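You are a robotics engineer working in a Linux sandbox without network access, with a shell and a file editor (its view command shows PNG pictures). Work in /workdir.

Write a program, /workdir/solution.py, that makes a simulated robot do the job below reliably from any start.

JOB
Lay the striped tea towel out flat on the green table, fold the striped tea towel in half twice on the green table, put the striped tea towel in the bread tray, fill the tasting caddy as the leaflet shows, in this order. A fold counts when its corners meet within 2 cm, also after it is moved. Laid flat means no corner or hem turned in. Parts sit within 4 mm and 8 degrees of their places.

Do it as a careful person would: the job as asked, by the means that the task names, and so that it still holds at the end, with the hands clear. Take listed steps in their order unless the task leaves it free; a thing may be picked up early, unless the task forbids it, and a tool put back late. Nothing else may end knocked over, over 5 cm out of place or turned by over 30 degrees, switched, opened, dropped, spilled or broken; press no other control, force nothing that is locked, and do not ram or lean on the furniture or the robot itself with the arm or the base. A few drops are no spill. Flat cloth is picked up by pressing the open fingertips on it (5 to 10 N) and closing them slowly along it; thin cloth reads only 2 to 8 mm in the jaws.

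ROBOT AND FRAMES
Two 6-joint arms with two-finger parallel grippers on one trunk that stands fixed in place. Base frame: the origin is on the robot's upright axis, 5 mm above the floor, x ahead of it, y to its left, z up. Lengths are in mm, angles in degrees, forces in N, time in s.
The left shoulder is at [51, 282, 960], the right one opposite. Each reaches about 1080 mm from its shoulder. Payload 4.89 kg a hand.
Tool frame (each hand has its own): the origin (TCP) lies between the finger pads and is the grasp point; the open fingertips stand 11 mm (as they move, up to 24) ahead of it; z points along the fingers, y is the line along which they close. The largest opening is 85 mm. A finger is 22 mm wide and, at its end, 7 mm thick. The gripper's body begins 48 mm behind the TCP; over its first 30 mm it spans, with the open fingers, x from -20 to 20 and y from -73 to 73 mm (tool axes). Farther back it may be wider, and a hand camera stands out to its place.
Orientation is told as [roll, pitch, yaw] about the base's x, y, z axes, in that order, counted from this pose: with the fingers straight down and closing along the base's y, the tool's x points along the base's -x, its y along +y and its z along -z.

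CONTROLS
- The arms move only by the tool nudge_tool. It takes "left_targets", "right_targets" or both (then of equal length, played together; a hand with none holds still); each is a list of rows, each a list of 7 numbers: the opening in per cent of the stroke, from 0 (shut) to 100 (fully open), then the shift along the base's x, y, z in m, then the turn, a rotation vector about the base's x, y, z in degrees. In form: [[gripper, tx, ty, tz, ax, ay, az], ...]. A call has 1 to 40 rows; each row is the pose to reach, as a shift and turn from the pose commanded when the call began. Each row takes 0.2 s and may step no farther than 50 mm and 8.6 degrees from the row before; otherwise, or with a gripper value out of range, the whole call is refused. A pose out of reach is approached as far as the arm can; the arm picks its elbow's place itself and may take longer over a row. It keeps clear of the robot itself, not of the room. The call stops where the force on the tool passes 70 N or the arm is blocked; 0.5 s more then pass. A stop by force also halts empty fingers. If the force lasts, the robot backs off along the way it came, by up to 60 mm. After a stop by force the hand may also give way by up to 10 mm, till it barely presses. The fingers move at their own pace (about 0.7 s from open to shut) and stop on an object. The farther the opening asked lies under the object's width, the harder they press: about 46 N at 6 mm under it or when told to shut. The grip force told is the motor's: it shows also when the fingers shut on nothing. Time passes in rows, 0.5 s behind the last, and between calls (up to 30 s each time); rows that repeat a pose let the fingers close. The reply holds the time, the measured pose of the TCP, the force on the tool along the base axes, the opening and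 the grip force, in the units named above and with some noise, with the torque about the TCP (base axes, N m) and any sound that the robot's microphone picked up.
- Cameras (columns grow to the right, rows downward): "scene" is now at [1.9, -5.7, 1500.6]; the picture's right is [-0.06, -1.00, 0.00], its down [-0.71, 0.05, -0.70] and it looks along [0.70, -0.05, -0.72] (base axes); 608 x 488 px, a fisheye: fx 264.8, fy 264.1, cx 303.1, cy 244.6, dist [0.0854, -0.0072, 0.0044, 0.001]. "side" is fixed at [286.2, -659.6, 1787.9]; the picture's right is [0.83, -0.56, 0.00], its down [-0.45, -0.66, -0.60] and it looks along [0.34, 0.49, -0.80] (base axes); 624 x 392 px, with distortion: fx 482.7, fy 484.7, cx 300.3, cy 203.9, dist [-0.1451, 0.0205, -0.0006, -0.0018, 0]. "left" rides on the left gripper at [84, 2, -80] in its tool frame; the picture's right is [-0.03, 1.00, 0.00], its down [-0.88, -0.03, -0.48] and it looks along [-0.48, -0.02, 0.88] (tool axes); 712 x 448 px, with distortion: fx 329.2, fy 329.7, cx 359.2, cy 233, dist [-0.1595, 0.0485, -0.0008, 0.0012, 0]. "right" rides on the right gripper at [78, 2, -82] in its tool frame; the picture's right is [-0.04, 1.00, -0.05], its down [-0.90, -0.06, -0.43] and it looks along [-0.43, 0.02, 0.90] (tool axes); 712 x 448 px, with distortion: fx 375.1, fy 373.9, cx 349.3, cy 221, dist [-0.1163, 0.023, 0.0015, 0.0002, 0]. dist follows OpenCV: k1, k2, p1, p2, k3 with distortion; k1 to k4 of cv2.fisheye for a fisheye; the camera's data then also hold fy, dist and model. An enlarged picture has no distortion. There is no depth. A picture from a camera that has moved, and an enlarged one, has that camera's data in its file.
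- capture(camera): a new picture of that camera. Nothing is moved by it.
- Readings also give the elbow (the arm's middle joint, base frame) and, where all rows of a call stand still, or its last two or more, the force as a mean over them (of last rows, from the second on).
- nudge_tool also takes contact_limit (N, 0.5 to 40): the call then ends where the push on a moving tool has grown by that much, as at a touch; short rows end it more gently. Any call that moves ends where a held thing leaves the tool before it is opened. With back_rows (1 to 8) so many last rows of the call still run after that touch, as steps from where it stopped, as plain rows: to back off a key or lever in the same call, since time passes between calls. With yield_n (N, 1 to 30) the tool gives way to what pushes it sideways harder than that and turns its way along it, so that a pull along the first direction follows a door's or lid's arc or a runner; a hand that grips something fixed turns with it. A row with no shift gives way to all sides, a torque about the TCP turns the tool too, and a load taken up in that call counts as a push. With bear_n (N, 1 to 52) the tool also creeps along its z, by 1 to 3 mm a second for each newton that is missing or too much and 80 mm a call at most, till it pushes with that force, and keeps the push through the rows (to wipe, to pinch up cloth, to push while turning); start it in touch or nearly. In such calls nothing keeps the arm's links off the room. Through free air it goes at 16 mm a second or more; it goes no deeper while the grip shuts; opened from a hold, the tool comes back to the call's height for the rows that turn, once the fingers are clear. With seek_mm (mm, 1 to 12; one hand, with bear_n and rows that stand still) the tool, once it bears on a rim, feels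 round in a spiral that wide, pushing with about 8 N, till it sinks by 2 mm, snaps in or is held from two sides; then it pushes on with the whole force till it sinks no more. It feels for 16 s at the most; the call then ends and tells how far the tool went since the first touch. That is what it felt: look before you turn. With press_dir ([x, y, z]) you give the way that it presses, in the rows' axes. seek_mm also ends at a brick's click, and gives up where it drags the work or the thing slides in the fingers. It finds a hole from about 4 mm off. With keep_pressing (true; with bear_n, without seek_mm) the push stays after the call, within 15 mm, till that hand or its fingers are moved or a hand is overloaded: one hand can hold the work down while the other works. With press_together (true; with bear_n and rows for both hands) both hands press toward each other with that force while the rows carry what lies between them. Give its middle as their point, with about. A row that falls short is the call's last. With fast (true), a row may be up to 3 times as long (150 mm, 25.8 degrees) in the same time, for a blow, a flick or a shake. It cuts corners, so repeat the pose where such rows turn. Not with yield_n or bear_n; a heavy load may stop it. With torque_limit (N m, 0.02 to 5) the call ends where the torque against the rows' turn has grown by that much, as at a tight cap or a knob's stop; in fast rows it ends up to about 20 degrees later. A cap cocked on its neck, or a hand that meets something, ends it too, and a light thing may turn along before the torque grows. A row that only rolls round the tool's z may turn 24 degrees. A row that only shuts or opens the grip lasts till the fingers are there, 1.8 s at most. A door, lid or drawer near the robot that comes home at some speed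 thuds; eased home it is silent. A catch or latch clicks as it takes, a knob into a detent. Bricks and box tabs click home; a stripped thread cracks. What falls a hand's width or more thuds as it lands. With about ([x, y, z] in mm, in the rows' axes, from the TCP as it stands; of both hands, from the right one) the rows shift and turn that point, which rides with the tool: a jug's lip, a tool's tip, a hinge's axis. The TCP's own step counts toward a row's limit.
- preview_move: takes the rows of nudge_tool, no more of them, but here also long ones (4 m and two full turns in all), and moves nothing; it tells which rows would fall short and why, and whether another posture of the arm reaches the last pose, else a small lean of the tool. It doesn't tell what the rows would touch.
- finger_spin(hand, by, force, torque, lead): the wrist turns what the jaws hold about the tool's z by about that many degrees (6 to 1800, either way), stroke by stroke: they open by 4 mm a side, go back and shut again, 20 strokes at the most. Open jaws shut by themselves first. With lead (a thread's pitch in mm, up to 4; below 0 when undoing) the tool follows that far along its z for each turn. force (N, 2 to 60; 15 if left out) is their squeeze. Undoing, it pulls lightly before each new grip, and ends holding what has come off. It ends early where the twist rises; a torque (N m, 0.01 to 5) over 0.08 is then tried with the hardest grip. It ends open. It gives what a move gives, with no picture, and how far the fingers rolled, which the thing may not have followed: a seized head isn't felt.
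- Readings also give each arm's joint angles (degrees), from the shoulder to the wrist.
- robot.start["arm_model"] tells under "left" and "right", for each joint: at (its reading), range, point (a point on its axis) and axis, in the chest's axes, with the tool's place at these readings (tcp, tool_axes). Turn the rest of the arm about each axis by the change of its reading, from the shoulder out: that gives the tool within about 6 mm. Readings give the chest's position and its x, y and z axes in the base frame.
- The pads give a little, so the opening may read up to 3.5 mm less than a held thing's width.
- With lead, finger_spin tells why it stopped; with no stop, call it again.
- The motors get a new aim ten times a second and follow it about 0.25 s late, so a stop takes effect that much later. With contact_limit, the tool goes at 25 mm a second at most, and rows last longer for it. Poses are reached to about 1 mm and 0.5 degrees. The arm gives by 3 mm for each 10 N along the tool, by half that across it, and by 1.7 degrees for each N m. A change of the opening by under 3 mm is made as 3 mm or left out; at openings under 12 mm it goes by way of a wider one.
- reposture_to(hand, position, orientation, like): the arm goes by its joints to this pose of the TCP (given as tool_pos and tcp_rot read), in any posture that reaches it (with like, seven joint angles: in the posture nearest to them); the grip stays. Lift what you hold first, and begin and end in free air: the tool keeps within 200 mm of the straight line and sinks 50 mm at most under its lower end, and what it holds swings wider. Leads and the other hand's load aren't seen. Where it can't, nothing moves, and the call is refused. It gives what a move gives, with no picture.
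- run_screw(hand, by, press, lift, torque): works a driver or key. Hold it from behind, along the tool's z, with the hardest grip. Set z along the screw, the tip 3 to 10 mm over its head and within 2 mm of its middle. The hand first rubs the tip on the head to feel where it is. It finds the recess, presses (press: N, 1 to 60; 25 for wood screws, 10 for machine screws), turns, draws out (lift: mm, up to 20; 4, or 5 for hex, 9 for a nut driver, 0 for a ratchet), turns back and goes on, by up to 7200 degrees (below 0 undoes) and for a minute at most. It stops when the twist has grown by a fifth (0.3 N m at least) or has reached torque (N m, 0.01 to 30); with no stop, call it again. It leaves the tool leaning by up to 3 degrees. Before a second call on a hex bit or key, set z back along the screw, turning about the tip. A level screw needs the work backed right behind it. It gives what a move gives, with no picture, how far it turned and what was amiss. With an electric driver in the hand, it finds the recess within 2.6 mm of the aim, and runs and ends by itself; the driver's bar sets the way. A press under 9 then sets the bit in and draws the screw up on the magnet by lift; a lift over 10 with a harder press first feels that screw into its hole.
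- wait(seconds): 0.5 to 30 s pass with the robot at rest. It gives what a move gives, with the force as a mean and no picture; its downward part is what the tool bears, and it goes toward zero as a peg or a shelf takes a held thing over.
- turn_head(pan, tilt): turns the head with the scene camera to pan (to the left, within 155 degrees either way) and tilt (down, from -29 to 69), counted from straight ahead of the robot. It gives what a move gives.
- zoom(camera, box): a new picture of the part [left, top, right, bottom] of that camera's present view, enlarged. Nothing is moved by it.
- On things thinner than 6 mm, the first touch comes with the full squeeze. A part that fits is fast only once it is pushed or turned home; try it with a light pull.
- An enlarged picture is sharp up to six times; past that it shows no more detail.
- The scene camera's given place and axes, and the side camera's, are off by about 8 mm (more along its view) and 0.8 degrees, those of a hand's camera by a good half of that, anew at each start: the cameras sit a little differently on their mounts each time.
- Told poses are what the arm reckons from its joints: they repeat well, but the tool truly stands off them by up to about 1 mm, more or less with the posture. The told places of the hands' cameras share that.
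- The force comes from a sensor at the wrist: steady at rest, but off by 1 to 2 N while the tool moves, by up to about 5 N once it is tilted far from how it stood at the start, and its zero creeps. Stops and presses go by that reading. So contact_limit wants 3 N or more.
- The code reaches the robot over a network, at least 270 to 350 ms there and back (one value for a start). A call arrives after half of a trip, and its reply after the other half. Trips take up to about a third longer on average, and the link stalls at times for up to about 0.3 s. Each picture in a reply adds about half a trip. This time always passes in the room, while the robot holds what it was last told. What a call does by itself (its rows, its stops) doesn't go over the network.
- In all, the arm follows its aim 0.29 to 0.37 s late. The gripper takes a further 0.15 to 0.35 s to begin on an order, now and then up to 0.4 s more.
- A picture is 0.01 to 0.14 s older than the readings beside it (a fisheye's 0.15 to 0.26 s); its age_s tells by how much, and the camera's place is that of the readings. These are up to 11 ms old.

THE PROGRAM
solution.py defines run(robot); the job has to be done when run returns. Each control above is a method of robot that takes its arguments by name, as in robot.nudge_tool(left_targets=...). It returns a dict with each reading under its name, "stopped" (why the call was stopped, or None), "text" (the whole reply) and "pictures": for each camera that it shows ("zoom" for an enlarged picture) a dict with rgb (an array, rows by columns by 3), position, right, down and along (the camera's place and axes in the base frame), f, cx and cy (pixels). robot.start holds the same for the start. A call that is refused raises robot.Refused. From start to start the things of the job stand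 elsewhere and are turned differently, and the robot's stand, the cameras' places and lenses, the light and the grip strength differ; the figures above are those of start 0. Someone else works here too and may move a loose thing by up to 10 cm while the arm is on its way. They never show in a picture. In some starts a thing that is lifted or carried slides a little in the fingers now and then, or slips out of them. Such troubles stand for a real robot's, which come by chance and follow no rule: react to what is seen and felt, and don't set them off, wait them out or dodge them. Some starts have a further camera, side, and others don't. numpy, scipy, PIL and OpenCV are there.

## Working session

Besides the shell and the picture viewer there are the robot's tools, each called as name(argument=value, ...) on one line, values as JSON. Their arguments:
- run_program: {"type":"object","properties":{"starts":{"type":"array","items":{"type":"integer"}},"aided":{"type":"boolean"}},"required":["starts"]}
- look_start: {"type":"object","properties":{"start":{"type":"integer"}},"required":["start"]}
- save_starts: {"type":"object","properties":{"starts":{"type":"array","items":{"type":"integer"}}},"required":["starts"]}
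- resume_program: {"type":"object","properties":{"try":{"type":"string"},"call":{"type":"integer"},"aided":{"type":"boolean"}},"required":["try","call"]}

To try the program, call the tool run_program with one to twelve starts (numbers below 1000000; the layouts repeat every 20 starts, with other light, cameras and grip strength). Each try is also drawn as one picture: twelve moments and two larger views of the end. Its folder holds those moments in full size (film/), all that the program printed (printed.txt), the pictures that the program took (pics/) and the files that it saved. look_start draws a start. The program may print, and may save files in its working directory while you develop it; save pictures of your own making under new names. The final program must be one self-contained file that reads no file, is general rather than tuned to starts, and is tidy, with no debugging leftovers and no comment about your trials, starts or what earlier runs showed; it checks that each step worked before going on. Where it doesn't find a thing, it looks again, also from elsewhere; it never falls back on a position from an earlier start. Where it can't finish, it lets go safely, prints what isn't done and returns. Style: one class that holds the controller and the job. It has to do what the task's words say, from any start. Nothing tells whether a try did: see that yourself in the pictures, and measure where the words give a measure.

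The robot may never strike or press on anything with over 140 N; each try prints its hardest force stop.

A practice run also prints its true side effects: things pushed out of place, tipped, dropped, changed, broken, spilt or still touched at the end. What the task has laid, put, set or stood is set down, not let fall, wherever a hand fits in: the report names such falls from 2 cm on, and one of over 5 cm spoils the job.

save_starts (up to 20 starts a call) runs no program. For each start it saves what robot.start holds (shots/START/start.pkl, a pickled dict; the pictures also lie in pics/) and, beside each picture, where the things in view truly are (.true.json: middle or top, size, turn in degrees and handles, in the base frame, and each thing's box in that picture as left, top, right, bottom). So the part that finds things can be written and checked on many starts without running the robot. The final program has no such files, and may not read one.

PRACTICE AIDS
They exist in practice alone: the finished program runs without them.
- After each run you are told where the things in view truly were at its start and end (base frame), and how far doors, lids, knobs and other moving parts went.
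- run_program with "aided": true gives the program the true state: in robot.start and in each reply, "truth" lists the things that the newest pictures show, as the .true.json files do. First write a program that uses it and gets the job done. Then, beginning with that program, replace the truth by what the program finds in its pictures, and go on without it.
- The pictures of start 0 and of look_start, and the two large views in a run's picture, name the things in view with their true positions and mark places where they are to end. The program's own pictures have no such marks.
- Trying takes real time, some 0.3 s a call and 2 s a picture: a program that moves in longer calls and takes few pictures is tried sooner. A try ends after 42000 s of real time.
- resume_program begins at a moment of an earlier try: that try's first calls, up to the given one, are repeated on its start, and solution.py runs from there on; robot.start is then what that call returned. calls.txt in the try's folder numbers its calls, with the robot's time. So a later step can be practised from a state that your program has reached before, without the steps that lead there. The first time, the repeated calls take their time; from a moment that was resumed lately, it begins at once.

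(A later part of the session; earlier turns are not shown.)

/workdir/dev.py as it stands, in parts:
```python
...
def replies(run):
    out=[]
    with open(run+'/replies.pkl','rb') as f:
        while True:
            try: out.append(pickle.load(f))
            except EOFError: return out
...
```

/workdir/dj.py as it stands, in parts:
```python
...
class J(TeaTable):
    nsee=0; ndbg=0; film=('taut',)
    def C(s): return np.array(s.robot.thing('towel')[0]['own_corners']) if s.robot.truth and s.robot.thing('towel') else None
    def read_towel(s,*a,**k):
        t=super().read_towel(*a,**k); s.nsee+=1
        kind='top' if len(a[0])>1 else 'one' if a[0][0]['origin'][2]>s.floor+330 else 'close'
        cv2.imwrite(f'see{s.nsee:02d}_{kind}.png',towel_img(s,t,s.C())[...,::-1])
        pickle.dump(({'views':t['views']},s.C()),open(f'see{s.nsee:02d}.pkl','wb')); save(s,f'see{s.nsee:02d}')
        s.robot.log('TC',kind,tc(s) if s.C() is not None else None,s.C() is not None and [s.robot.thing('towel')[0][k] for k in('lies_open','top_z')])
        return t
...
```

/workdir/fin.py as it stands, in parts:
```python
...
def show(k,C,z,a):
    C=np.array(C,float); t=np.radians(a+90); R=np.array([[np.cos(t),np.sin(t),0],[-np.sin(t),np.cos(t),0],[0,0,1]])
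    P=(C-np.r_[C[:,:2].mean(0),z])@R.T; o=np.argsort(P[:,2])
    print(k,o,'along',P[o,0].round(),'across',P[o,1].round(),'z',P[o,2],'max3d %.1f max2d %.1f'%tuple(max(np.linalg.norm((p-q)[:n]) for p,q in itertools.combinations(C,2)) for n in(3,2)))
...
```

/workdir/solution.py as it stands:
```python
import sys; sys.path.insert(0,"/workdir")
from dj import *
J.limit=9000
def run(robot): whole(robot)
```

run_program(starts=[99,58,103,104,105,106,107,108,109,110,111,112], aided=true)

```text
start 99: the program ran to its end; ended at 1126 s after 443 calls; force stops 0; side effects: none; picture: runs/073_start99/film.png
truly, at the start (base frame, mm): striped tea towel middle [780.0, 21.0, 757.0], its own corners [[863.0, 33.0, 755.0], [838.0, 64.0, 759.0], [640.0, -31.0, 735.0], [763.0, 54.0, 753.0]], 18% lying open; green table top [881.0, 33.0, 734.0], turned -90.0 degrees; bread tray top [883.0, 256.0, 740.0], turned -110.0 degrees; strawberry jam jar middle [925.0, -302.0, 755.0], turned 150.0 degrees; spoon pot middle [652.0, -252.0, 757.0], turned -173.0 degrees; marmalade jar middle [918.0, -116.0, 755.0], turned -145.0 degrees; spoon pot middle [677.0, -339.0, 757.0], turned -153.0 degrees; blueberry jam jar middle [960.0, -225.0, 755.0], turned 166.0 degrees; spoon pot middle [769.0, -141.0, 757.0], turned 175.0 degrees; bread tray middle [883.0, 256.0, 750.0], turned -110.0 degrees; plain mini bagel middle [693.0, -472.0, 746.0], turned -113.0 degrees; tasting caddy middle [823.0, -301.0, 745.0], turned -108.0 degrees
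truly, at the end (base frame, mm): striped tea towel middle [878.0, 300.0, 744.0], its own corners [[808.0, 394.0, 740.0], [795.0, 384.0, 755.0], [804.0, 393.0, 743.0], [803.0, 393.0, 741.0]], 25% lying open; green table top [881.0, 33.0, 734.0], turned -90.0 degrees; bread tray top [887.0, 289.0, 740.0], turned -111.0 degrees; strawberry jam jar middle [817.0, -243.0, 767.0], turned -175.0 degrees; spoon pot middle [850.0, -310.0, 769.0], turned -141.0 degrees; marmalade jar middle [800.0, -293.0, 767.0], turned -124.0 degrees; spoon pot middle [867.0, -260.0, 769.0], turned -139.0 degrees; blueberry jam jar middle [783.0, -344.0, 767.0], turned -160.0 degrees; spoon pot middle [833.0, -361.0, 769.0], turned 88.0 degrees; green tea mini bagel middle [648.0, -575.0, 746.0], turned 54.0 degrees; plain mini bagel middle [693.0, -472.0, 746.0], turned -113.0 degrees; collar middle [677.0, -692.0, 742.0], turned 156.0 degrees; cocoa mini bagel middle [772.0, -503.0, 746.0], turned -28.0 degrees; collar middle [639.0, -791.0, 742.0], turned 158.0 degrees

start 58: the program ran to its end; ended at 3443 s after 1286 calls; force stops 0; side effects: none; picture: runs/073_start58/film.png
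truly, at the start (base frame, mm): striped tea towel middle [777.0, 68.0, 767.0], its own corners [[897.0, 78.0, 748.0], [808.0, 113.0, 748.0], [634.0, 13.0, 748.0], [756.0, 102.0, 796.0]], 20% lying open; green table top [875.0, 84.0, 747.0], turned -89.0 degrees; bread tray top [832.0, 305.0, 752.0], turned -40.0 degrees; strawberry jam jar middle [769.0, -78.0, 770.0], turned -179.0 degrees; spoon pot middle [978.0, -132.0, 773.0], turned -140.0 degrees; marmalade jar middle [649.0, -251.0, 770.0], turned 150.0 degrees; spoon pot middle [934.0, -218.0, 773.0], turned -142.0 degrees; blueberry jam jar middle [634.0, -329.0, 770.0], turned -149.0 degrees; spoon pot middle [1053.0, -334.0, 773.0], turned -164.0 degrees; plain mini bagel middle [635.0, -407.0, 758.0], turned -106.0 degrees; cocoa mini bagel middle [745.0, -471.0, 758.0], turned -27.0 degrees; green tea mini bagel middle [656.0, -543.0, 758.0], turned 2.0 degrees; tasting caddy middle [829.0, -254.0, 759.0], turned -59.0 degrees; dowel middle [923.0, -453.0, 822.0], turned 174.0 degrees; dowel middle [915.0, -498.0, 822.0], turned 174.0 degrees; plain mini bagel middle [810.0, -547.0, 758.0], turned -126.0 degrees
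truly, at the end (base frame, mm): striped tea towel middle [864.0, 5.0, 753.0], its own corners [[640.0, 93.0, 748.0], [711.0, -163.0, 748.0], [1063.0, -70.0, 769.0], [1004.0, 183.0, 748.0]], 86% lying open; green table top [875.0, 84.0, 747.0], turned -89.0 degrees; bread tray top [801.0, 371.0, 752.0], turned -51.0 degrees; strawberry jam jar middle [699.0, -309.0, 770.0], turned 165.0 degrees; spoon pot middle [754.0, -332.0, 773.0], turned -151.0 degrees; marmalade jar middle [649.0, -251.0, 770.0], turned 150.0 degrees; spoon pot middle [934.0, -218.0, 773.0], turned -142.0 degrees; blueberry jam jar middle [634.0, -329.0, 770.0], turned -149.0 degrees; spoon pot middle [1053.0, -334.0, 773.0], turned -164.0 degrees; green tea mini bagel middle [656.0, -543.0, 758.0], turned 2.0 degrees; plain mini bagel middle [635.0, -407.0, 758.0], turned -106.0 degrees; collar middle [689.0, -616.0, 755.0], turned 142.0 degrees; cocoa mini bagel middle [745.0, -471.0, 758.0], turned -27.0 degrees; folded yellow t-shirt middle [800.0, 659.0, 796.0]; collar middle [668.0, -776.0, 755.0], turned -119.0 degrees
Stopped, since dev time limit. Not done: lay the towel flat; fold it twice; put it in the bread tray; fill the tasting caddy.

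start 103: the program ran to its end; ended at 996 s after 388 calls; force stops 0; side effects: none; picture: runs/073_start103/film.png
truly, at the start (base frame, mm): striped tea towel middle [761.0, 39.0, 748.0], its own corners [[887.0, 44.0, 743.0], [784.0, 77.0, 732.0], [707.0, 26.0, 732.0], [771.0, 63.0, 767.0]], 20% lying open; green table top [885.0, 50.0, 731.0], turned -90.0 degrees; bread tray top [794.0, 334.0, 736.0], turned -104.0 degrees; strawberry jam jar middle [888.0, -104.0, 753.0], turned -165.0 degrees; spoon pot middle [932.0, -364.0, 756.0], turned -148.0 degrees; marmalade jar middle [966.0, -268.0, 753.0], turned -164.0 degrees; spoon pot middle [704.0, -214.0, 756.0], turned -173.0 degrees; blueberry jam jar middle [731.0, -98.0, 753.0], turned -153.0 degrees; spoon pot middle [631.0, -333.0, 756.0], turned 178.0 degrees; plain mini bagel middle [635.0, -456.0, 744.0], turned -107.0 degrees; cocoa mini bagel middle [780.0, -477.0, 744.0], turned -48.0 degrees; tasting caddy middle [821.0, -277.0, 742.0], turned -111.0 degrees; dowel middle [880.0, -532.0, 807.0], turned -150.0 degrees; green tea mini bagel middle [664.0, -553.0, 744.0], turned 7.0 degrees; plain mini bagel middle [801.0, -568.0, 744.0], turned 165.0 degrees; dowel middle [904.0, -574.0, 807.0], turned -150.0 degrees
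truly, at the end (base frame, mm): striped tea towel middle [789.0, 340.0, 741.0], its own corners [[711.0, 430.0, 737.0], [706.0, 419.0, 755.0], [708.0, 428.0, 742.0], [713.0, 428.0, 739.0]], 26% lying open; green table top [885.0, 50.0, 731.0], turned -90.0 degrees; bread tray top [794.0, 334.0, 736.0], turned -104.0 degrees; strawberry jam jar middle [818.0, -214.0, 765.0], turned -175.0 degrees; spoon pot middle [870.0, -235.0, 768.0], turned -89.0 degrees; marmalade jar middle [796.0, -267.0, 765.0], turned -102.0 degrees; spoon pot middle [850.0, -289.0, 768.0], turned -151.0 degrees; blueberry jam jar middle [777.0, -320.0, 765.0], turned -151.0 degrees; spoon pot middle [828.0, -341.0, 768.0], turned -154.0 degrees; plain mini bagel middle [635.0, -456.0, 744.0], turned -107.0 degrees; green tea mini bagel middle [664.0, -553.0, 744.0], turned 7.0 degrees; collar middle [694.0, -639.0, 739.0], turned 172.0 degrees; cocoa mini bagel middle [780.0, -477.0, 744.0], turned -48.0 degrees

start 104: the program ran to its end; ended at 897 s after 328 calls; force stops 0; side effects: none; picture: runs/073_start104/film.png
truly, at the start (base frame, mm): striped tea towel middle [722.0, -36.0, 762.0], its own corners [[790.0, -41.0, 754.0], [773.0, 28.0, 741.0], [632.0, -66.0, 741.0], [697.0, -7.0, 751.0]], 16% lying open; green table top [874.0, -18.0, 740.0], turned -95.0 degrees; bread tray top [799.0, 239.0, 745.0], turned -98.0 degrees; strawberry jam jar middle [664.0, -332.0, 764.0], turned 156.0 degrees; spoon pot middle [827.0, -146.0, 766.0], turned -165.0 degrees; marmalade jar middle [901.0, -408.0, 764.0], turned 133.0 degrees; spoon pot middle [664.0, -422.0, 766.0], turned -173.0 degrees; blueberry jam jar middle [925.0, -321.0, 764.0], turned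 171.0 degrees; spoon pot middle [705.0, -168.0, 766.0], turned 159.0 degrees; plain mini bagel middle [596.0, -492.0, 752.0], turned -137.0 degrees; tasting caddy middle [796.0, -338.0, 752.0], turned -96.0 degrees; cocoa mini bagel middle [701.0, -536.0, 752.0], turned -83.0 degrees; bread tray middle [799.0, 239.0, 755.0], turned -98.0 degrees; green tea mini bagel middle [610.0, -613.0, 752.0], turned 61.0 degrees; dowel middle [849.0, -569.0, 814.0], turned -150.0 degrees; plain mini bagel middle [708.0, -634.0, 752.0], turned -176.0 degrees
truly, at the end (base frame, mm): striped tea towel middle [794.0, 246.0, 751.0], its own corners [[708.0, 327.0, 752.0], [704.0, 325.0, 754.0], [703.0, 326.0, 756.0], [707.0, 325.0, 748.0]], 25% lying open; green table top [874.0, -18.0, 740.0], turned -95.0 degrees; bread tray top [799.0, 239.0, 745.0], turned -98.0 degrees; strawberry jam jar middle [775.0, -275.0, 777.0], turned 159.0 degrees; spoon pot middle [829.0, -341.0, 779.0], turned -108.0 degrees; marmalade jar middle [769.0, -336.0, 777.0], turned -161.0 degrees; spoon pot middle [836.0, -281.0, 779.0], turned -112.0 degrees; blueberry jam jar middle [763.0, -395.0, 777.0], turned -154.0 degrees; spoon pot middle [823.0, -401.0, 779.0], turned 49.0 degrees; plain mini bagel middle [596.0, -492.0, 752.0], turned -137.0 degrees; green tea mini bagel middle [610.0, -613.0, 752.0], turned 61.0 degrees; cocoa mini bagel middle [701.0, -536.0, 752.0], turned -83.0 degrees; collar middle [628.0, -709.0, 749.0], turned -174.0 degrees; plain mini bagel middle [708.0, -634.0, 752.0], turned -176.0 degrees; dowel middle [849.0, -569.0, 814.0], turned -150.0 degrees

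start 105: the program ran to its end; ended at 1368 s after 493 calls; force stops 0; side effects: none; picture: runs/073_start105/film.png
truly, at the start (base frame, mm): striped tea towel middle [730.0, -36.0, 765.0], its own corners [[772.0, -72.0, 808.0], [836.0, -70.0, 744.0], [629.0, -57.0, 744.0], [678.0, -13.0, 765.0]], 19% lying open; green table top [875.0, -6.0, 743.0], turned -94.0 degrees; bread tray top [828.0, 199.0, 748.0], turned -120.0 degrees; strawberry jam jar middle [933.0, -146.0, 763.0], turned -164.0 degrees; spoon pot middle [625.0, -157.0, 765.0], turned 139.0 degrees; marmalade jar middle [657.0, -365.0, 763.0], turned 164.0 degrees; spoon pot middle [907.0, -307.0, 765.0], turned 138.0 degrees; blueberry jam jar middle [680.0, -272.0, 763.0], turned -160.0 degrees; spoon pot middle [917.0, -388.0, 765.0], turned 153.0 degrees; plain mini bagel middle [625.0, -481.0, 755.0], turned -144.0 degrees; bread tray middle [828.0, 199.0, 759.0], turned -120.0 degrees; cocoa mini bagel middle [704.0, -509.0, 755.0], turned -69.0 degrees; green tea mini bagel middle [616.0, -599.0, 755.0], turned 86.0 degrees; tasting caddy middle [799.0, -334.0, 753.0], turned -77.0 degrees; dowel middle [798.0, -560.0, 818.0], turned -140.0 degrees; plain mini bagel middle [698.0, -607.0, 755.0], turned 162.0 degrees
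truly, at the end (base frame, mm): striped tea towel middle [838.0, 235.0, 753.0], its own corners [[782.0, 344.0, 759.0], [784.0, 338.0, 753.0], [789.0, 345.0, 756.0], [783.0, 341.0, 757.0]], 25% lying open; green table top [875.0, -6.0, 743.0], turned -94.0 degrees; bread tray top [836.0, 230.0, 748.0], turned -122.0 degrees; strawberry jam jar middle [763.0, -288.0, 774.0], turned -171.0 degrees; spoon pot middle [838.0, -379.0, 776.0], turned 88.0 degrees; marmalade jar middle [775.0, -340.0, 774.0], turned -145.0 degrees; spoon pot middle [814.0, -277.0, 776.0], turned 171.0 degrees; blueberry jam jar middle [788.0, -390.0, 774.0], turned 158.0 degrees; spoon pot middle [826.0, -329.0, 776.0], turned 117.0 degrees; green tea mini bagel middle [616.0, -599.0, 755.0], turned 86.0 degrees; plain mini bagel middle [625.0, -481.0, 755.0], turned -144.0 degrees; collar middle [605.0, -696.0, 751.0], turned 125.0 degrees; cocoa mini bagel middle [704.0, -509.0, 755.0], turned -69.0 degrees; plain mini bagel middle [698.0, -607.0, 755.0], turned 162.0 degrees; dowel middle [798.0, -560.0, 818.0], turned -140.0 degrees; collar middle [589.0, -802.0, 751.0], turned -138.0 degrees

start 106: the program ran to its end; ended at 777 s after 310 calls; force stops 0; side effects: none; picture: runs/073_start106/film.png
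truly, at the start (base frame, mm): striped tea towel middle [750.0, 72.0, 756.0], its own corners [[868.0, 100.0, 738.0], [740.0, 210.0, 738.0], [691.0, 166.0, 738.0], [790.0, -46.0, 769.0]], 25% lying open; green table top [877.0, 37.0, 737.0], turned -91.0 degrees; bread tray top [743.0, 317.0, 742.0], turned -92.0 degrees; strawberry jam jar middle [649.0, -196.0, 757.0], turned 129.0 degrees; spoon pot middle [911.0, -146.0, 759.0], turned 160.0 degrees; marmalade jar middle [917.0, -308.0, 757.0], turned -177.0 degrees; spoon pot middle [692.0, -153.0, 759.0], turned 175.0 degrees; blueberry jam jar middle [934.0, -251.0, 757.0], turned -136.0 degrees; spoon pot middle [651.0, -343.0, 759.0], turned 157.0 degrees; bread tray middle [743.0, 317.0, 752.0], turned -92.0 degrees; plain mini bagel middle [662.0, -450.0, 749.0], turned -148.0 degrees; tasting caddy middle [814.0, -287.0, 747.0], turned -89.0 degrees; cocoa mini bagel middle [769.0, -478.0, 749.0], turned -100.0 degrees; dowel middle [906.0, -509.0, 816.0], turned 178.0 degrees; plain mini bagel middle [755.0, -560.0, 749.0], turned -163.0 degrees; green tea mini bagel middle [639.0, -570.0, 749.0], turned 22.0 degrees
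truly, at the end (base frame, mm): striped tea towel middle [741.0, 322.0, 747.0], its own corners [[637.0, 385.0, 748.0], [640.0, 386.0, 743.0], [642.0, 393.0, 744.0], [639.0, 382.0, 746.0]], 25% lying open; green table top [877.0, 37.0, 737.0], turned -91.0 degrees; bread tray top [743.0, 317.0, 742.0], turned -92.0 degrees; strawberry jam jar middle [789.0, -235.0, 768.0], turned 123.0 degrees; spoon pot middle [841.0, -233.0, 771.0], turned 155.0 degrees; marmalade jar middle [790.0, -288.0, 768.0], turned -154.0 degrees; spoon pot middle [844.0, -339.0, 771.0], turned 108.0 degrees; blueberry jam jar middle [791.0, -340.0, 768.0], turned -91.0 degrees; spoon pot middle [843.0, -287.0, 771.0], turned 109.0 degrees; green tea mini bagel middle [639.0, -570.0, 749.0], turned 22.0 degrees; plain mini bagel middle [662.0, -450.0, 749.0], turned -148.0 degrees; collar middle [689.0, -682.0, 745.0], turned -172.0 degrees; plain mini bagel middle [755.0, -560.0, 749.0], turned -163.0 degrees; cocoa mini bagel middle [769.0, -478.0, 749.0], turned -100.0 degrees

start 107: the program ran to its end; ended at 881 s after 340 calls; force stops 0; side effects: none; picture: runs/073_start107/film.png
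truly, at the start (base frame, mm): striped tea towel middle [770.0, -121.0, 747.0], its own corners [[891.0, -66.0, 741.0], [789.0, -95.0, 732.0], [660.0, -137.0, 732.0], [789.0, -89.0, 774.0]], 19% lying open; green table top [901.0, -71.0, 731.0], turned -95.0 degrees; bread tray top [857.0, 141.0, 736.0], turned -86.0 degrees; strawberry jam jar middle [618.0, -327.0, 751.0], turned 173.0 degrees; spoon pot middle [921.0, -249.0, 754.0], turned 158.0 degrees; marmalade jar middle [986.0, -453.0, 751.0], turned 148.0 degrees; spoon pot middle [923.0, -355.0, 754.0], turned 163.0 degrees; blueberry jam jar middle [668.0, -420.0, 751.0], turned 175.0 degrees; spoon pot middle [690.0, -204.0, 754.0], turned 173.0 degrees; plain mini bagel middle [621.0, -528.0, 742.0], turned -133.0 degrees; tasting caddy middle [821.0, -390.0, 741.0], turned -66.0 degrees; cocoa mini bagel middle [758.0, -582.0, 742.0], turned -60.0 degrees; green tea mini bagel middle [628.0, -678.0, 742.0], turned 71.0 degrees; plain mini bagel middle [744.0, -671.0, 742.0], turned -173.0 degrees
truly, at the end (base frame, mm): striped tea towel middle [846.0, 176.0, 740.0], its own corners [[741.0, 237.0, 737.0], [742.0, 223.0, 756.0], [740.0, 235.0, 744.0], [742.0, 234.0, 739.0]], 26% lying open; green table top [901.0, -71.0, 731.0], turned -95.0 degrees; bread tray top [858.0, 174.0, 736.0], turned -86.0 degrees; strawberry jam jar middle [777.0, -352.0, 763.0], turned 168.0 degrees; spoon pot middle [870.0, -428.0, 765.0], turned 125.0 degrees; marmalade jar middle [798.0, -402.0, 763.0], turned -79.0 degrees; spoon pot middle [825.0, -330.0, 765.0], turned 165.0 degrees; blueberry jam jar middle [821.0, -449.0, 763.0], turned 163.0 degrees; spoon pot middle [847.0, -379.0, 765.0], turned 127.0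 degrees; plain mini bagel middle [621.0, -528.0, 742.0], turned -133.0 degrees; green tea mini bagel middle [628.0, -678.0, 742.0], turned 71.0 degrees; cocoa mini bagel middle [758.0, -582.0, 742.0], turned -60.0 degrees; plain mini bagel middle [744.0, -671.0, 742.0], turned -173.0 degrees

start 108: the program ran to its end; ended at 934 s after 352 calls; force stops 0; side effects: none; picture: runs/073_start108/film.png
truly, at the start (base frame, mm): striped tea towel middle [746.0, 144.0, 756.0], its own corners [[779.0, 180.0, 735.0], [713.0, 240.0, 735.0], [708.0, 189.0, 735.0], [730.0, 152.0, 801.0]], 19% lying open; green table top [865.0, 150.0, 734.0], turned -84.0 degrees; bread tray top [838.0, 434.0, 739.0], turned -80.0 degrees; strawberry jam jar middle [763.0, -52.0, 757.0], turned -166.0 degrees; spoon pot middle [836.0, -3.0, 760.0], turned 158.0 degrees; marmalade jar middle [692.0, -131.0, 757.0], turned -141.0 degrees; spoon pot middle [991.0, -38.0, 760.0], turned -170.0 degrees; blueberry jam jar middle [670.0, -247.0, 757.0], turned -155.0 degrees; spoon pot middle [977.0, -155.0, 760.0], turned -150.0 degrees; plain mini bagel middle [710.0, -377.0, 746.0], turned -93.0 degrees; bread tray middle [838.0, 434.0, 748.0], turned -80.0 degrees; tasting caddy middle [843.0, -178.0, 746.0], turned -72.0 degrees; cocoa mini bagel middle [799.0, -381.0, 746.0], turned -64.0 degrees; green tea mini bagel middle [701.0, -490.0, 746.0], turned 94.0 degrees; plain mini bagel middle [851.0, -450.0, 746.0], turned -169.0 degrees
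truly, at the end (base frame, mm): striped tea towel middle [821.0, 436.0, 743.0], its own corners [[710.0, 488.0, 741.0], [712.0, 484.0, 744.0], [714.0, 476.0, 748.0], [710.0, 485.0, 740.0]], 26% lying open; green table top [865.0, 150.0, 734.0], turned -84.0 degrees; bread tray top [838.0, 434.0, 739.0], turned -80.0 degrees; strawberry jam jar middle [798.0, -129.0, 770.0], turned -175.0 degrees; spoon pot middle [874.0, -168.0, 773.0], turned 147.0 degrees; marmalade jar middle [817.0, -186.0, 770.0], turned -98.0 degrees; spoon pot middle [892.0, -224.0, 773.0], turned 101.0 degrees; blueberry jam jar middle [836.0, -243.0, 770.0], turned 172.0 degrees; spoon pot middle [856.0, -110.0, 773.0], turned -144.0 degrees; green tea mini bagel middle [701.0, -490.0, 746.0], turned 94.0 degrees; collar middle [708.0, -588.0, 743.0], turned -141.0 degrees; folded yellow t-shirt middle [684.0, 740.0, 783.0]; folded yellow t-shirt middle [688.0, 735.0, 763.0]; plain mini bagel middle [710.0, -377.0, 746.0], turned -93.0 degrees; folded yellow t-shirt middle [687.0, 744.0, 744.0]

start 109: the program ran to its end; ended at 910 s after 337 calls; force stops 0; side effects: none; picture: runs/073_start109/film.png
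truly, at the start (base frame, mm): striped tea towel middle [781.0, -25.0, 768.0], its own corners [[867.0, -9.0, 746.0], [777.0, 74.0, 745.0], [735.0, -33.0, 745.0], [807.0, -13.0, 806.0]], 19% lying open; green table top [876.0, 36.0, 744.0], turned -90.0 degrees; bread tray top [833.0, 290.0, 749.0], turned -103.0 degrees; strawberry jam jar middle [658.0, -263.0, 766.0], turned -161.0 degrees; spoon pot middle [978.0, -167.0, 769.0], turned -168.0 degrees; marmalade jar middle [693.0, -345.0, 766.0], turned 147.0 degrees; spoon pot middle [980.0, -223.0, 769.0], turned -173.0 degrees; blueberry jam jar middle [749.0, -153.0, 766.0], turned 174.0 degrees; spoon pot middle [926.0, -363.0, 769.0], turned 169.0 degrees; plain mini bagel middle [651.0, -436.0, 756.0], turned -110.0 degrees; cocoa mini bagel middle [767.0, -474.0, 756.0], turned -51.0 degrees; tasting caddy middle [832.0, -286.0, 756.0], turned -141.0 degrees; dowel middle [904.0, -490.0, 822.0], turned -167.0 degrees; green tea mini bagel middle [647.0, -563.0, 756.0], turned 82.0 degrees; plain mini bagel middle [790.0, -558.0, 756.0], turned -140.0 degrees; dowel middle [910.0, -544.0, 822.0], turned -167.0 degrees
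truly, at the end (base frame, mm): striped tea towel middle [830.0, 314.0, 753.0], its own corners [[746.0, 399.0, 751.0], [748.0, 401.0, 753.0], [745.0, 399.0, 754.0], [747.0, 397.0, 750.0]], 25% lying open; green table top [876.0, 36.0, 744.0], turned -90.0 degrees; bread tray top [835.0, 306.0, 749.0], turned -103.0 degrees; strawberry jam jar middle [860.0, -229.0, 779.0], turned 178.0 degrees; spoon pot middle [808.0, -347.0, 781.0], turned 65.0 degrees; marmalade jar middle [814.0, -265.0, 779.0], turned 144.0 degrees; spoon pot middle [851.0, -310.0, 781.0], turned -178.0 degrees; blueberry jam jar middle [771.0, -301.0, 779.0], turned 158.0 degrees; spoon pot middle [896.0, -274.0, 781.0], turned -134.0 degrees; green tea mini bagel middle [647.0, -563.0, 756.0], turned 82.0 degrees; plain mini bagel middle [651.0, -436.0, 756.0], turned -110.0 degrees; collar middle [658.0, -662.0, 752.0], turned 178.0 degrees; cocoa mini bagel middle [767.0, -474.0, 756.0], turned -51.0 degrees; plain mini bagel middle [790.0, -558.0, 756.0], turned -140.0 degrees; folded yellow t-shirt middle [817.0, 613.0, 793.0]; collar middle [685.0, -763.0, 752.0], turned -163.0 degrees

start 110: the program ran to its end; ended at 979 s after 378 calls; force stops 0; side effects: none; picture: runs/073_start110/film.png
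truly, at the start (base frame, mm): striped tea towel middle [790.0, -7.0, 759.0], its own corners [[894.0, -24.0, 739.0], [862.0, -93.0, 739.0], [637.0, -25.0, 739.0], [741.0, 52.0, 760.0]], 21% lying open; green table top [874.0, 30.0, 738.0], turned -93.0 degrees; bread tray top [880.0, 292.0, 743.0], turned -99.0 degrees; strawberry jam jar middle [619.0, -113.0, 759.0], turned 172.0 degrees; spoon pot middle [924.0, -352.0, 761.0], turned 155.0 degrees; marmalade jar middle [664.0, -339.0, 759.0], turned 163.0 degrees; spoon pot middle [911.0, -229.0, 761.0], turned -173.0 degrees; blueberry jam jar middle [938.0, -106.0, 759.0], turned -179.0 degrees; spoon pot middle [622.0, -213.0, 761.0], turned -159.0 degrees; bread tray middle [880.0, 292.0, 753.0], turned -99.0 degrees; plain mini bagel middle [662.0, -508.0, 750.0], turned -130.0 degrees; tasting caddy middle [797.0, -301.0, 749.0], turned -80.0 degrees; green tea mini bagel middle [626.0, -587.0, 750.0], turned 96.0 degrees; cocoa mini bagel middle [761.0, -499.0, 750.0], turned -81.0 degrees; dowel middle [867.0, -522.0, 815.0], turned -171.0 degrees; plain mini bagel middle [748.0, -579.0, 750.0], turned 168.0 degrees
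truly, at the end (base frame, mm): striped tea towel middle [877.0, 298.0, 748.0], its own corners [[790.0, 380.0, 748.0], [792.0, 378.0, 754.0], [786.0, 376.0, 756.0], [791.0, 380.0, 744.0]], 26% lying open; green table top [874.0, 30.0, 738.0], turned -93.0 degrees; bread tray top [880.0, 292.0, 743.0], turned -99.0 degrees; strawberry jam jar middle [764.0, -251.0, 770.0], turned 96.0 degrees; spoon pot middle [817.0, -242.0, 773.0], turned 134.0 degrees; marmalade jar middle [773.0, -304.0, 770.0], turned -156.0 degrees; spoon pot middle [834.0, -348.0, 773.0], turned 149.0 degrees; blueberry jam jar middle [782.0, -357.0, 770.0], turned 137.0 degrees; spoon pot middle [826.0, -295.0, 773.0], turned 159.0 degrees; green tea mini bagel middle [626.0, -587.0, 750.0], turned 96.0 degrees; plain mini bagel middle [662.0, -508.0, 750.0], turned -130.0 degrees; collar middle [592.0, -720.0, 746.0], turned 167.0 degrees; plain mini bagel middle [748.0, -579.0, 750.0], turned 168.0 degrees; cocoa mini bagel middle [761.0, -499.0, 750.0], turned -81.0 degrees; collar middle [587.0, -820.0, 746.0], turned 157.0 degrees

start 111: the program ran to its end; ended at 1121 s after 398 calls; force stops 0; side effects: none; picture: runs/073_start111/film.png
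truly, at the start (base frame, mm): striped tea towel middle [740.0, 143.0, 761.0], its own corners [[847.0, 173.0, 742.0], [702.0, 237.0, 740.0], [665.0, 146.0, 750.0], [774.0, 183.0, 768.0]], 18% lying open; green table top [859.0, 172.0, 739.0], turned -84.0 degrees; bread tray top [821.0, 489.0, 744.0], turned -81.0 degrees; strawberry jam jar middle [720.0, -10.0, 761.0], turned 158.0 degrees; spoon pot middle [836.0, 35.0, 763.0], turned 136.0 degrees; marmalade jar middle [730.0, -253.0, 761.0], turned 178.0 degrees; spoon pot middle [942.0, -155.0, 763.0], turned -166.0 degrees; blueberry jam jar middle [639.0, -179.0, 761.0], turned -148.0 degrees; spoon pot middle [952.0, -218.0, 763.0], turned -138.0 degrees; bread tray middle [821.0, 489.0, 754.0], turned -81.0 degrees; collar middle [707.0, -587.0, 746.0], turned 157.0 degrees; green tea mini bagel middle [698.0, -464.0, 750.0], turned 82.0 degrees
truly, at the end (base frame, mm): striped tea towel middle [819.0, 495.0, 748.0], its own corners [[709.0, 545.0, 746.0], [707.0, 536.0, 748.0], [710.0, 538.0, 750.0], [711.0, 538.0, 745.0]], 25% lying open; green table top [859.0, 172.0, 739.0], turned -84.0 degrees; bread tray top [821.0, 489.0, 744.0], turned -81.0 degrees; strawberry jam jar middle [815.0, -107.0, 773.0], turned 138.0 degrees; spoon pot middle [869.0, -222.0, 776.0], turned 98.0 degrees; marmalade jar middle [813.0, -164.0, 773.0], turned -147.0 degrees; spoon pot middle [870.0, -108.0, 776.0], turned -122.0 degrees; blueberry jam jar middle [812.0, -221.0, 773.0], turned -110.0 degrees; spoon pot middle [870.0, -165.0, 776.0], turned -54.0 degrees; green tea mini bagel middle [698.0, -464.0, 750.0], turned 82.0 degrees; collar middle [707.0, -587.0, 746.0], turned 157.0 degrees; plain mini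 bagel middle [674.0, -335.0, 750.0], turned -132.0 degrees; folded yellow t-shirt middle [734.0, 739.0, 788.0]; collar middle [715.0, -721.0, 746.0], turned 160.0 degrees; collar middle [772.0, -633.0, 746.0], turned -151.0 degrees

start 112: the program ran to its end; ended at 861 s after 351 calls; force stops 0; side effects: none; picture: runs/073_start112/film.png
truly, at the start (base frame, mm): striped tea towel middle [774.0, 44.0, 761.0], its own corners [[884.0, 17.0, 740.0], [787.0, 8.0, 740.0], [627.0, 6.0, 740.0], [735.0, 89.0, 767.0]], 21% lying open; green table top [867.0, 81.0, 739.0], turned -88.0 degrees; bread tray top [785.0, 396.0, 745.0], turned -97.0 degrees; strawberry jam jar middle [948.0, -168.0, 762.0], turned 168.0 degrees; spoon pot middle [805.0, -65.0, 765.0], turned 164.0 degrees; marmalade jar middle [682.0, -178.0, 762.0], turned 175.0 degrees; spoon pot middle [657.0, -316.0, 765.0], turned -175.0 degrees; blueberry jam jar middle [720.0, -94.0, 762.0], turned -162.0 degrees; spoon pot middle [952.0, -334.0, 765.0], turned 161.0 degrees; bread tray middle [785.0, 396.0, 755.0], turned -97.0 degrees; tasting caddy middle [813.0, -253.0, 751.0], turned -92.0 degrees; plain mini bagel middle [675.0, -408.0, 751.0], turned -89.0 degrees; cocoa mini bagel middle [765.0, -437.0, 751.0], turned -75.0 degrees; dowel middle [912.0, -411.0, 821.0], turned -151.0 degrees; folded yellow t-shirt middle [784.0, 655.0, 788.0]; green tea mini bagel middle [666.0, -534.0, 751.0], turned 48.0 degrees
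truly, at the end (base frame, mm): striped tea towel middle [775.0, 403.0, 749.0], its own corners [[683.0, 477.0, 745.0], [684.0, 480.0, 753.0], [683.0, 476.0, 756.0], [683.0, 469.0, 745.0]], 26% lying open; green table top [867.0, 81.0, 739.0], turned -88.0 degrees; bread tray top [785.0, 396.0, 745.0], turned -97.0 degrees; strawberry jam jar middle [788.0, -192.0, 774.0], turned 169.0 degrees; spoon pot middle [843.0, -312.0, 777.0], turned 56.0 degrees; marmalade jar middle [785.0, -252.0, 774.0], turned -153.0 degrees; spoon pot middle [844.0, -253.0, 777.0], turned -102.0 degrees; blueberry jam jar middle [784.0, -310.0, 774.0], turned -140.0 degrees; spoon pot middle [846.0, -194.0, 777.0], turned -125.0 degrees; green tea mini bagel middle [666.0, -534.0, 751.0], turned 48.0 degrees; plain mini bagel middle [675.0, -408.0, 751.0], turned -89.0 degrees; collar middle [649.0, -728.0, 747.0], turned -138.0 degrees; collar middle [716.0, -648.0, 747.0], turned 165.0 degrees; folded yellow t-shirt middle [784.0, 655.0, 788.0]; cocoa mini bagel middle [765.0, -437.0, 751.0], turned -75.0 degrees; plain mini bagel middle [789.0, -538.0, 751.0], turned -171.0 degrees
```

```bash
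cd /workdir && cp final_066.py solution.py; cat > t56.py <<'EOF'
from dj import *
from fin import show
import sys
for run in sorted(sum((glob.glob(f'runs/{a}_*') for a in sys.argv[1:]),[])):
    R=replies(run)
    T=[t for n,k,r in R if r.get('truth') for t in r['truth'] if 'towel' in t['name']]
    B=[t for n,k,r in R if r.get('truth') for t in r['truth'] if t['name']=='bread tray' and 'top' in t]
    if not T: continue
    show(run[5:],T[-1]['own_corners'],B[-1]['top'][2],B[-1]['yaw'])
    print('   ',B[-1].get('size'),T[-1]['lies_open'])
EOF
python3 t56.py 073; for s in 99 103 107; do echo == $s; grep "^TC\|DBG corner\|DBG spread\|DBG folded\|DBG top hem\|^>> \(sweep\|lay_out\|unfurl\|halve\|put_in\)\|DBG tray" runs/073_start$s/log.txt | cut -c1-150 | tail -42; done
```

```text
073_start103 [0 3 2 1] along [ 1.  3. -2. -2.] across [ 4.  3.  1. -8.] z [ 1.  3.  6. 19.] max3d 21.7 max2d 12.1
    [178.0, 244.0] 0.26
073_start104 [3 0 1 2] along [ 2.  2. -1. -3.] across [-1.  2. -1. -0.] z [ 3.  7.  9. 11.] max3d 9.0 max2d 5.1
    [206.0, 241.0] 0.25
073_start105 [1 2 3 0] along [ 2.  2. -1. -3.] across [-4.  5. -2.  0.] z [ 5.  8.  9. 11.] max3d 9.1 max2d 8.6
    [176.0, 233.0] 0.25
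073_start106 [1 2 3 0] along [ 1.  2. -0. -2.] across [-0.  7. -5. -2.] z [1. 2. 4. 6.] max3d 11.6 max2d 11.4
    [182.0, 238.0] 0.25
073_start107 [0 3 2 1] along [ 0.  1. -1.  0.] across [ 5.  2.  3. -9.] z [ 1.  3.  8. 20.] max3d 23.6 max2d 14.0
    [183.0, 270.0] 0.26
073_start108 [3 0 1 2] along [-1. -1.  1.  1.] across [ 2.  5.  1. -8.] z [1. 2. 5. 9.] max3d 14.5 max2d 12.6
    [205.0, 261.0] 0.26
073_start109 [3 0 1 2] along [ 1. -0.  1. -1.] across [-2. -0.  2. -0.] z [1. 2. 4. 5.] max3d 5.1 max2d 4.1
    [192.0, 250.0] 0.25
073_start110 [3 0 1 2] along [ 1.  0.  2. -3.] across [ 2.  2. -0. -3.] z [ 1.  5. 11. 13.] max3d 13.6 max2d 6.4
    [189.0, 237.0] 0.26
073_start111 [3 0 1 2] along [ 2.  1. -3.  1.] across [-2.  6. -3. -1.] z [1. 2. 4. 6.] max3d 9.4 max2d 9.2
    [200.0, 234.0] 0.25
073_start112 [0 3 1 2] along [-0.  1.  0. -0.] across [ 1. -6.  5.  0.] z [ 0.  0.  8. 11.] max3d 13.6 max2d 11.0
    [204.0, 252.0] 0.26
073_start58 [0 1 3 2] along [-115. -221.  225.  111.] across [ 199.  -45.   40. -194.] z [-4. -4. -4. 17.] max3d 453.8 max2d 453.4
    [198.0, 245.0] 0.86
073_start99 [0 3 2 1] along [ 4. -0.  1. -4.] across [ 5.  2.  2. -9.] z [ 0.  1.  3. 15.] max3d 22.2 max2d 16.4
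    [178.0, 262.0] 0.25
== 99
DBG corner [0.91, 109.11, 1.0]
DBG corner [33.97, 180, 5.0]
>> sweep [[1002.1, 121.2], [-0.0, -1.0], [-1.0, 0.0]] = None cpu 0.4
TC top [[25, 97, 1], [18, -192, 1], [418, -188, 1], [395, 45, 1]] [0.93, 743.0]
TC top [[10, 91, 1], [18, -192, 1], [415, -195, 1], [388, 42, 1]] [0.92, 748.0]
TC top [[11, 91, 1], [10, -195, 1], [415, -195, 1], [386, 41, 1]] [0.94, 745.0]
DBG corner [0.37, 88.93, 4.15]
DBG corner [0.39, 114.68, 6.0]
DBG corner [5.01, 113.27, 1.15]
DBG corner [27.62, 180, 4.0]
>> lay_out [[595.0, 129.3], [591.0, -165.0]] = None cpu 0.9
TC top [[322, 90, 3], [307, -194, 17], [-6, -180, -99], [-25, 75, -75]] [0.76, 751.0]
TC top [[420, 93, 3], [406, -197, 16], [-1, -181, 1], [15, 98, 22]] [0.96, 756.0]
DBG spread? [[411.4, 412.6], [290.3, 287.6], -0.95, 0.32, 1.6]
TC top [[419, 93, 3], [407, -197, 15], [1, -196, 1], [14, 85, 23]] [0.97, 757.0]
TC top [[415, 96, 3], [410, -195, 16], [1, -198, 1], [7, 83, 23]] [0.98, 757.0]
DBG corner [12.4, 114.96, 19.15]
DBG corner [1.23, 98.8, 3.0]
DBG corner [7.71, 101.19, 12.0]
DBG corner [0.37, 92.42, 6.15]
>> sweep [[582.3, 129.1], [-0.0, -1.0], [1.0, -0.0]] = None cpu 0.4
TC top [[401, 105, 3], [405, -185, 16], [-3, -193, 1], [-9, 85, 7]] [0.96, 750.0]
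TC top [[408, 98, 3], [413, -193, 17], [2, -199, 1], [-1, 90, 8]] [0.98, 751.0]
TC top [[417, 95, 3], [410, -195, 16], [1, -195, 1], [5, 93, 8]] [0.98, 750.0]
DBG corner [0.11, 94.39, 8.15]
DBG corner [3.17, 98.72, 3.0]
DBG corner [9.27, 100.32, 12.0]
DBG corner [0.04, 88.91, 6.0]
DBG spread? [[410.2, 409.8], [288.2, 295.3], 0.19, 0.32, 1.0]
>> halve [{'low': [491.0, -348.7], 'mask': 'arr', 'red': 'arr', 'parallax': 'arr', 'views': ['view', 'view'], 'tips': [{'point': [579.5, -155.6], 'inw
TC top [[45, 101, 1], [42, -194, 1], [43, -198, 3], [45, 96, 8]] [0.51, 742.0]
DBG spread? [[208.0, 204.2], [298.8, 292.8], -0.38, 0.33, 1.2]
DBG folded [[4.8, 6.3], 207.44, 295.29]
DBG top hem [19.29]
TC top [[311, 56, 1], [14, 48, 1], [11, 48, 3], [306, 55, 8]] [0.51, 742.0]
TC top [[278, 45, 1], [-12, 47, -5], [-16, 48, -2], [273, 45, 7]] [0.5, 742.0]
TC top [[282, 46, 1], [268, 48, 12], [279, 47, 5], [278, 46, 3]] [0.26, 749.0]
DBG folded [[2.3, 1.6], 147.65, 207.44]
TC top [[59, 28, 1], [54, 16, 14], [59, 26, 5], [60, 25, 3]] [0.25, 749.0]
TC top [[-16, 21, -11], [-28, 7, 7], [-20, 18, -3], [-19, 17, -4]] [0.25, 748.0]
DBG tray [0.95, 1.0]
>> put_in_tray [{'low': [491.0, -348.7], 'mask': 'arr', 'red': 'arr', 'parallax': 'arr', 'views': ['view', 'view'], 'tips': [{'point': [708.4, -116.6]
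== 103
DBG corner [7.82, 110.51, 0.0]
DBG corner [10.65, 118.79, 0.0]
DBG corner [1.16, 99.37, 5.0]
>> sweep [[1015.0, -105.3], [0.0, 1.0], [-1.0, 0.0]] = None cpu 0.4
TC top [[30, 140, 2], [25, -141, 1], [427, -150, 1], [438, 134, 1]] [0.96, 742.0]
TC top [[22, 134, 2], [24, -145, 1], [431, -147, 1], [427, 138, 1]] [0.97, 742.0]
DBG corner [3.14, 97.06, 5.0]
DBG corner [8.24, 110.92, 0.0]
DBG corner [13.71, 123.1, 0.0]
DBG corner [0.6, 99.51, 5.0]
DBG spread? [[410.6, 412.6], [292.1, 294.5], -0.63, 0.26, 1.0]
>> lay_out [[605.7, 191.7], [605.8, -96.4]] = None cpu 0.9
TC top [[308, 132, 1], [304, -152, 18], [-20, -151, -96], [-5, 129, -98]] [0.77, 749.0]
TC top [[434, 132, 1], [429, -154, 17], [26, -154, 1], [25, 131, 4]] [0.98, 748.0]
DBG spread? [[415.8, 417.8], [294.9, 291.6], 0.42, 0.32, 1.6]
TC top [[434, 137, 1], [433, -150, 20], [31, -149, 1], [26, 135, 4]] [0.98, 751.0]
DBG corner [2.81, 91.8, 7.15]
DBG corner [8.89, 112.07, 0.0]
DBG corner [12.4, 114.67, 0.0]
DBG corner [2.93, 93.54, 6.0]
>> sweep [[1025.0, -105.8], [-0.0, 1.0], [-1.0, 0.0]] = None cpu 0.3
TC top [[434, 137, 1], [434, -150, 19], [31, -149, 1], [26, 135, 4]] [0.98, 750.0]
TC top [[437, 135, 1], [426, -151, 18], [25, -146, 3], [28, 138, 4]] [0.97, 749.0]
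TC top [[433, 137, 1], [428, -151, 19], [25, -149, 4], [23, 136, 4]] [0.99, 750.0]
DBG corner [2.66, 93.96, 8.0]
DBG corner [6.43, 108.37, 0.0]
DBG corner [10.12, 110.72, 0.0]
DBG corner [2.79, 94.07, 5.0]
DBG spread? [[415.4, 413.8], [290.8, 296.8], -0.03, 0.33, 1.0]
>> halve [{'low': [494.7, -287.1], 'mask': 'arr', 'red': 'arr', 'parallax': 'arr', 'views': ['view', 'view'], 'tips': [{'point': [606.3, -93.1], 'inwa
TC top [[46, 137, 2], [48, -152, 1], [50, -152, 7], [48, 135, 5]] [0.52, 742.0]
DBG spread? [[208.2, 205.9], [293.9, 298.1], -0.36, 0.27, 1.2]
DBG folded [[2.4, 1.6], 208.53, 296.84]
DBG top hem [15.72]
TC top [[305, 95, 2], [14, 90, 1], [16, 88, 7], [303, 93, 5]] [0.5, 742.0]
TC top [[273, 92, 2], [-14, 92, -5], [-14, 90, 6], [271, 91, 5]] [0.5, 743.0]
TC top [[277, 93, 2], [269, 94, 19], [277, 95, 5], [275, 91, 3]] [0.25, 753.0]
DBG folded [[2.4, 4.6], 148.42, 208.53]
TC top [[62, 65, 2], [61, 57, 21], [60, 65, 5], [64, 63, 3]] [0.27, 753.0]
TC top [[-17, 64, -4], [-21, 54, 20], [-21, 63, 2], [-16, 62, 1]] [0.26, 752.0]
DBG tray [1.32, 1.0]
>> put_in_tray [{'low': [494.7, -287.1], 'mask': 'arr', 'red': 'arr', 'parallax': 'arr', 'views': ['view', 'view'], 'tips': [{'point': [721.8, -57.9],
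== 107
TC top [[290, 4, 10], [191, -34, 1], [67, -88, 1], [191, -28, 43]] [0.19, 779.0]
TC top [[290, 4, 10], [191, -34, 1], [67, -88, 1], [191, -28, 43]] [0.19, 779.0]
TC top [[290, 4, 10], [191, -34, 1], [67, -88, 1], [191, -28, 43]] [0.19, 779.0]
DBG spread? [[174.1, 230.4], [201.4, 86.9], -24.29, 0.74, 1.6]
TC one [[54, 1, 1], [243, -82, 1], [341, -161, 179], [284, -186, 4]] [0.29, 938.0]
TC taut [[70, 181, 460], [79, 6, 231], [69, -255, 456], [24, -173, 284]]
TC one [[300, 127, 74], [49, 21, 1], [330, -118, 26], [150, -167, 1]] [0.45, 807.0]
TC taut [[73, 86, 485], [69, -197, 482], [78, -185, 81], [74, 86, 76]]
TC one [[416, 89, 15], [376, -189, 46], [0, -178, 13], [9, 106, 3]] [0.96, 777.0]
>> unfurl [{'low': [506.3, -443.7], 'mask': 'arr', 'red': 'arr', 'parallax': 'arr', 'views': ['view', 'view'], 'tips': [{'point': [751.4, -218.3], 'in
TC top [[416, 89, 15], [401, -196, 18], [0, -178, 13], [9, 106, 3]] [0.97, 749.0]
DBG spread? [[406.6, 414.2], [288.6, 299.7], -0.7, 0.31, 1.6]
TC top [[410, 91, 2], [392, -192, 18], [-8, -186, 16], [0, 99, 3]] [0.96, 749.0]
DBG corner [1.17, 100.53, 4.15]
DBG corner [17.95, 119.46, 1.65]
DBG corner [10.2, 120.27, 0.0]
DBG corner [4.65, 97.55, 1.15]
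>> sweep [[569.6, -224.4], [0.1, 1.0], [1.0, -0.1]] = None cpu 0.4
>> sweep [[977.4, -277.8], [0.1, 1.0], [-1.0, 0.1]] = None cpu 0.4
TC top [[413, 92, 3], [396, -195, 17], [-3, -190, 10], [7, 101, 3]] [0.96, 748.0]
TC top [[406, 93, 2], [398, -195, 17], [-6, -200, 10], [-6, 93, 4]] [0.96, 748.0]
DBG corner [3.47, 100.98, 4.0]
DBG corner [10.7, 100.48, 0.0]
DBG corner [8.55, 119.46, 0.0]
DBG corner [4.51, 95.9, 2.0]
DBG spread? [[409.7, 414.0], [287.0, 297.7], -0.23, 0.27, 1.0]
>> halve [{'low': [506.3, -443.7], 'mask': 'arr', 'red': 'arr', 'parallax': 'arr', 'views': ['view', 'view'], 'tips': [{'point': [584.9, -232.5], 'inw
TC top [[45, 98, 1], [45, -194, 1], [49, -198, 12], [47, 94, 5]] [0.5, 746.0]
DBG spread? [[205.3, 205.8], [296.5, 295.4], -0.1, 0.33, 1.2]
DBG folded [[1.3, 1.3], 209.15, 297.72]
DBG top hem [8.71]
TC top [[306, 46, 1], [13, 41, 1], [10, 39, 12], [303, 43, 5]] [0.5, 746.0]
TC top [[273, 53, 1], [-14, 54, -12], [-24, 53, 6], [270, 51, 5]] [0.5, 741.0]
TC top [[276, 54, 1], [263, 54, 18], [273, 55, 7], [272, 52, 3]] [0.27, 750.0]
DBG folded [[2.7, 2.5], 148.86, 209.15]
TC top [[58, 16, 1], [59, 4, 19], [57, 13, 8], [60, 12, 3]] [0.27, 750.0]
TC top [[-19, 25, -11], [-25, 11, 16], [-25, 22, 0], [-20, 22, -4]] [0.26, 747.0]
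DBG tray [0.87, 1.0]
>> put_in_tray [{'low': [506.3, -443.7], 'mask': 'arr', 'red': 'arr', 'parallax': 'arr', 'views': ['view', 'view'], 'tips': [{'point': [719.5, -208.3]
```

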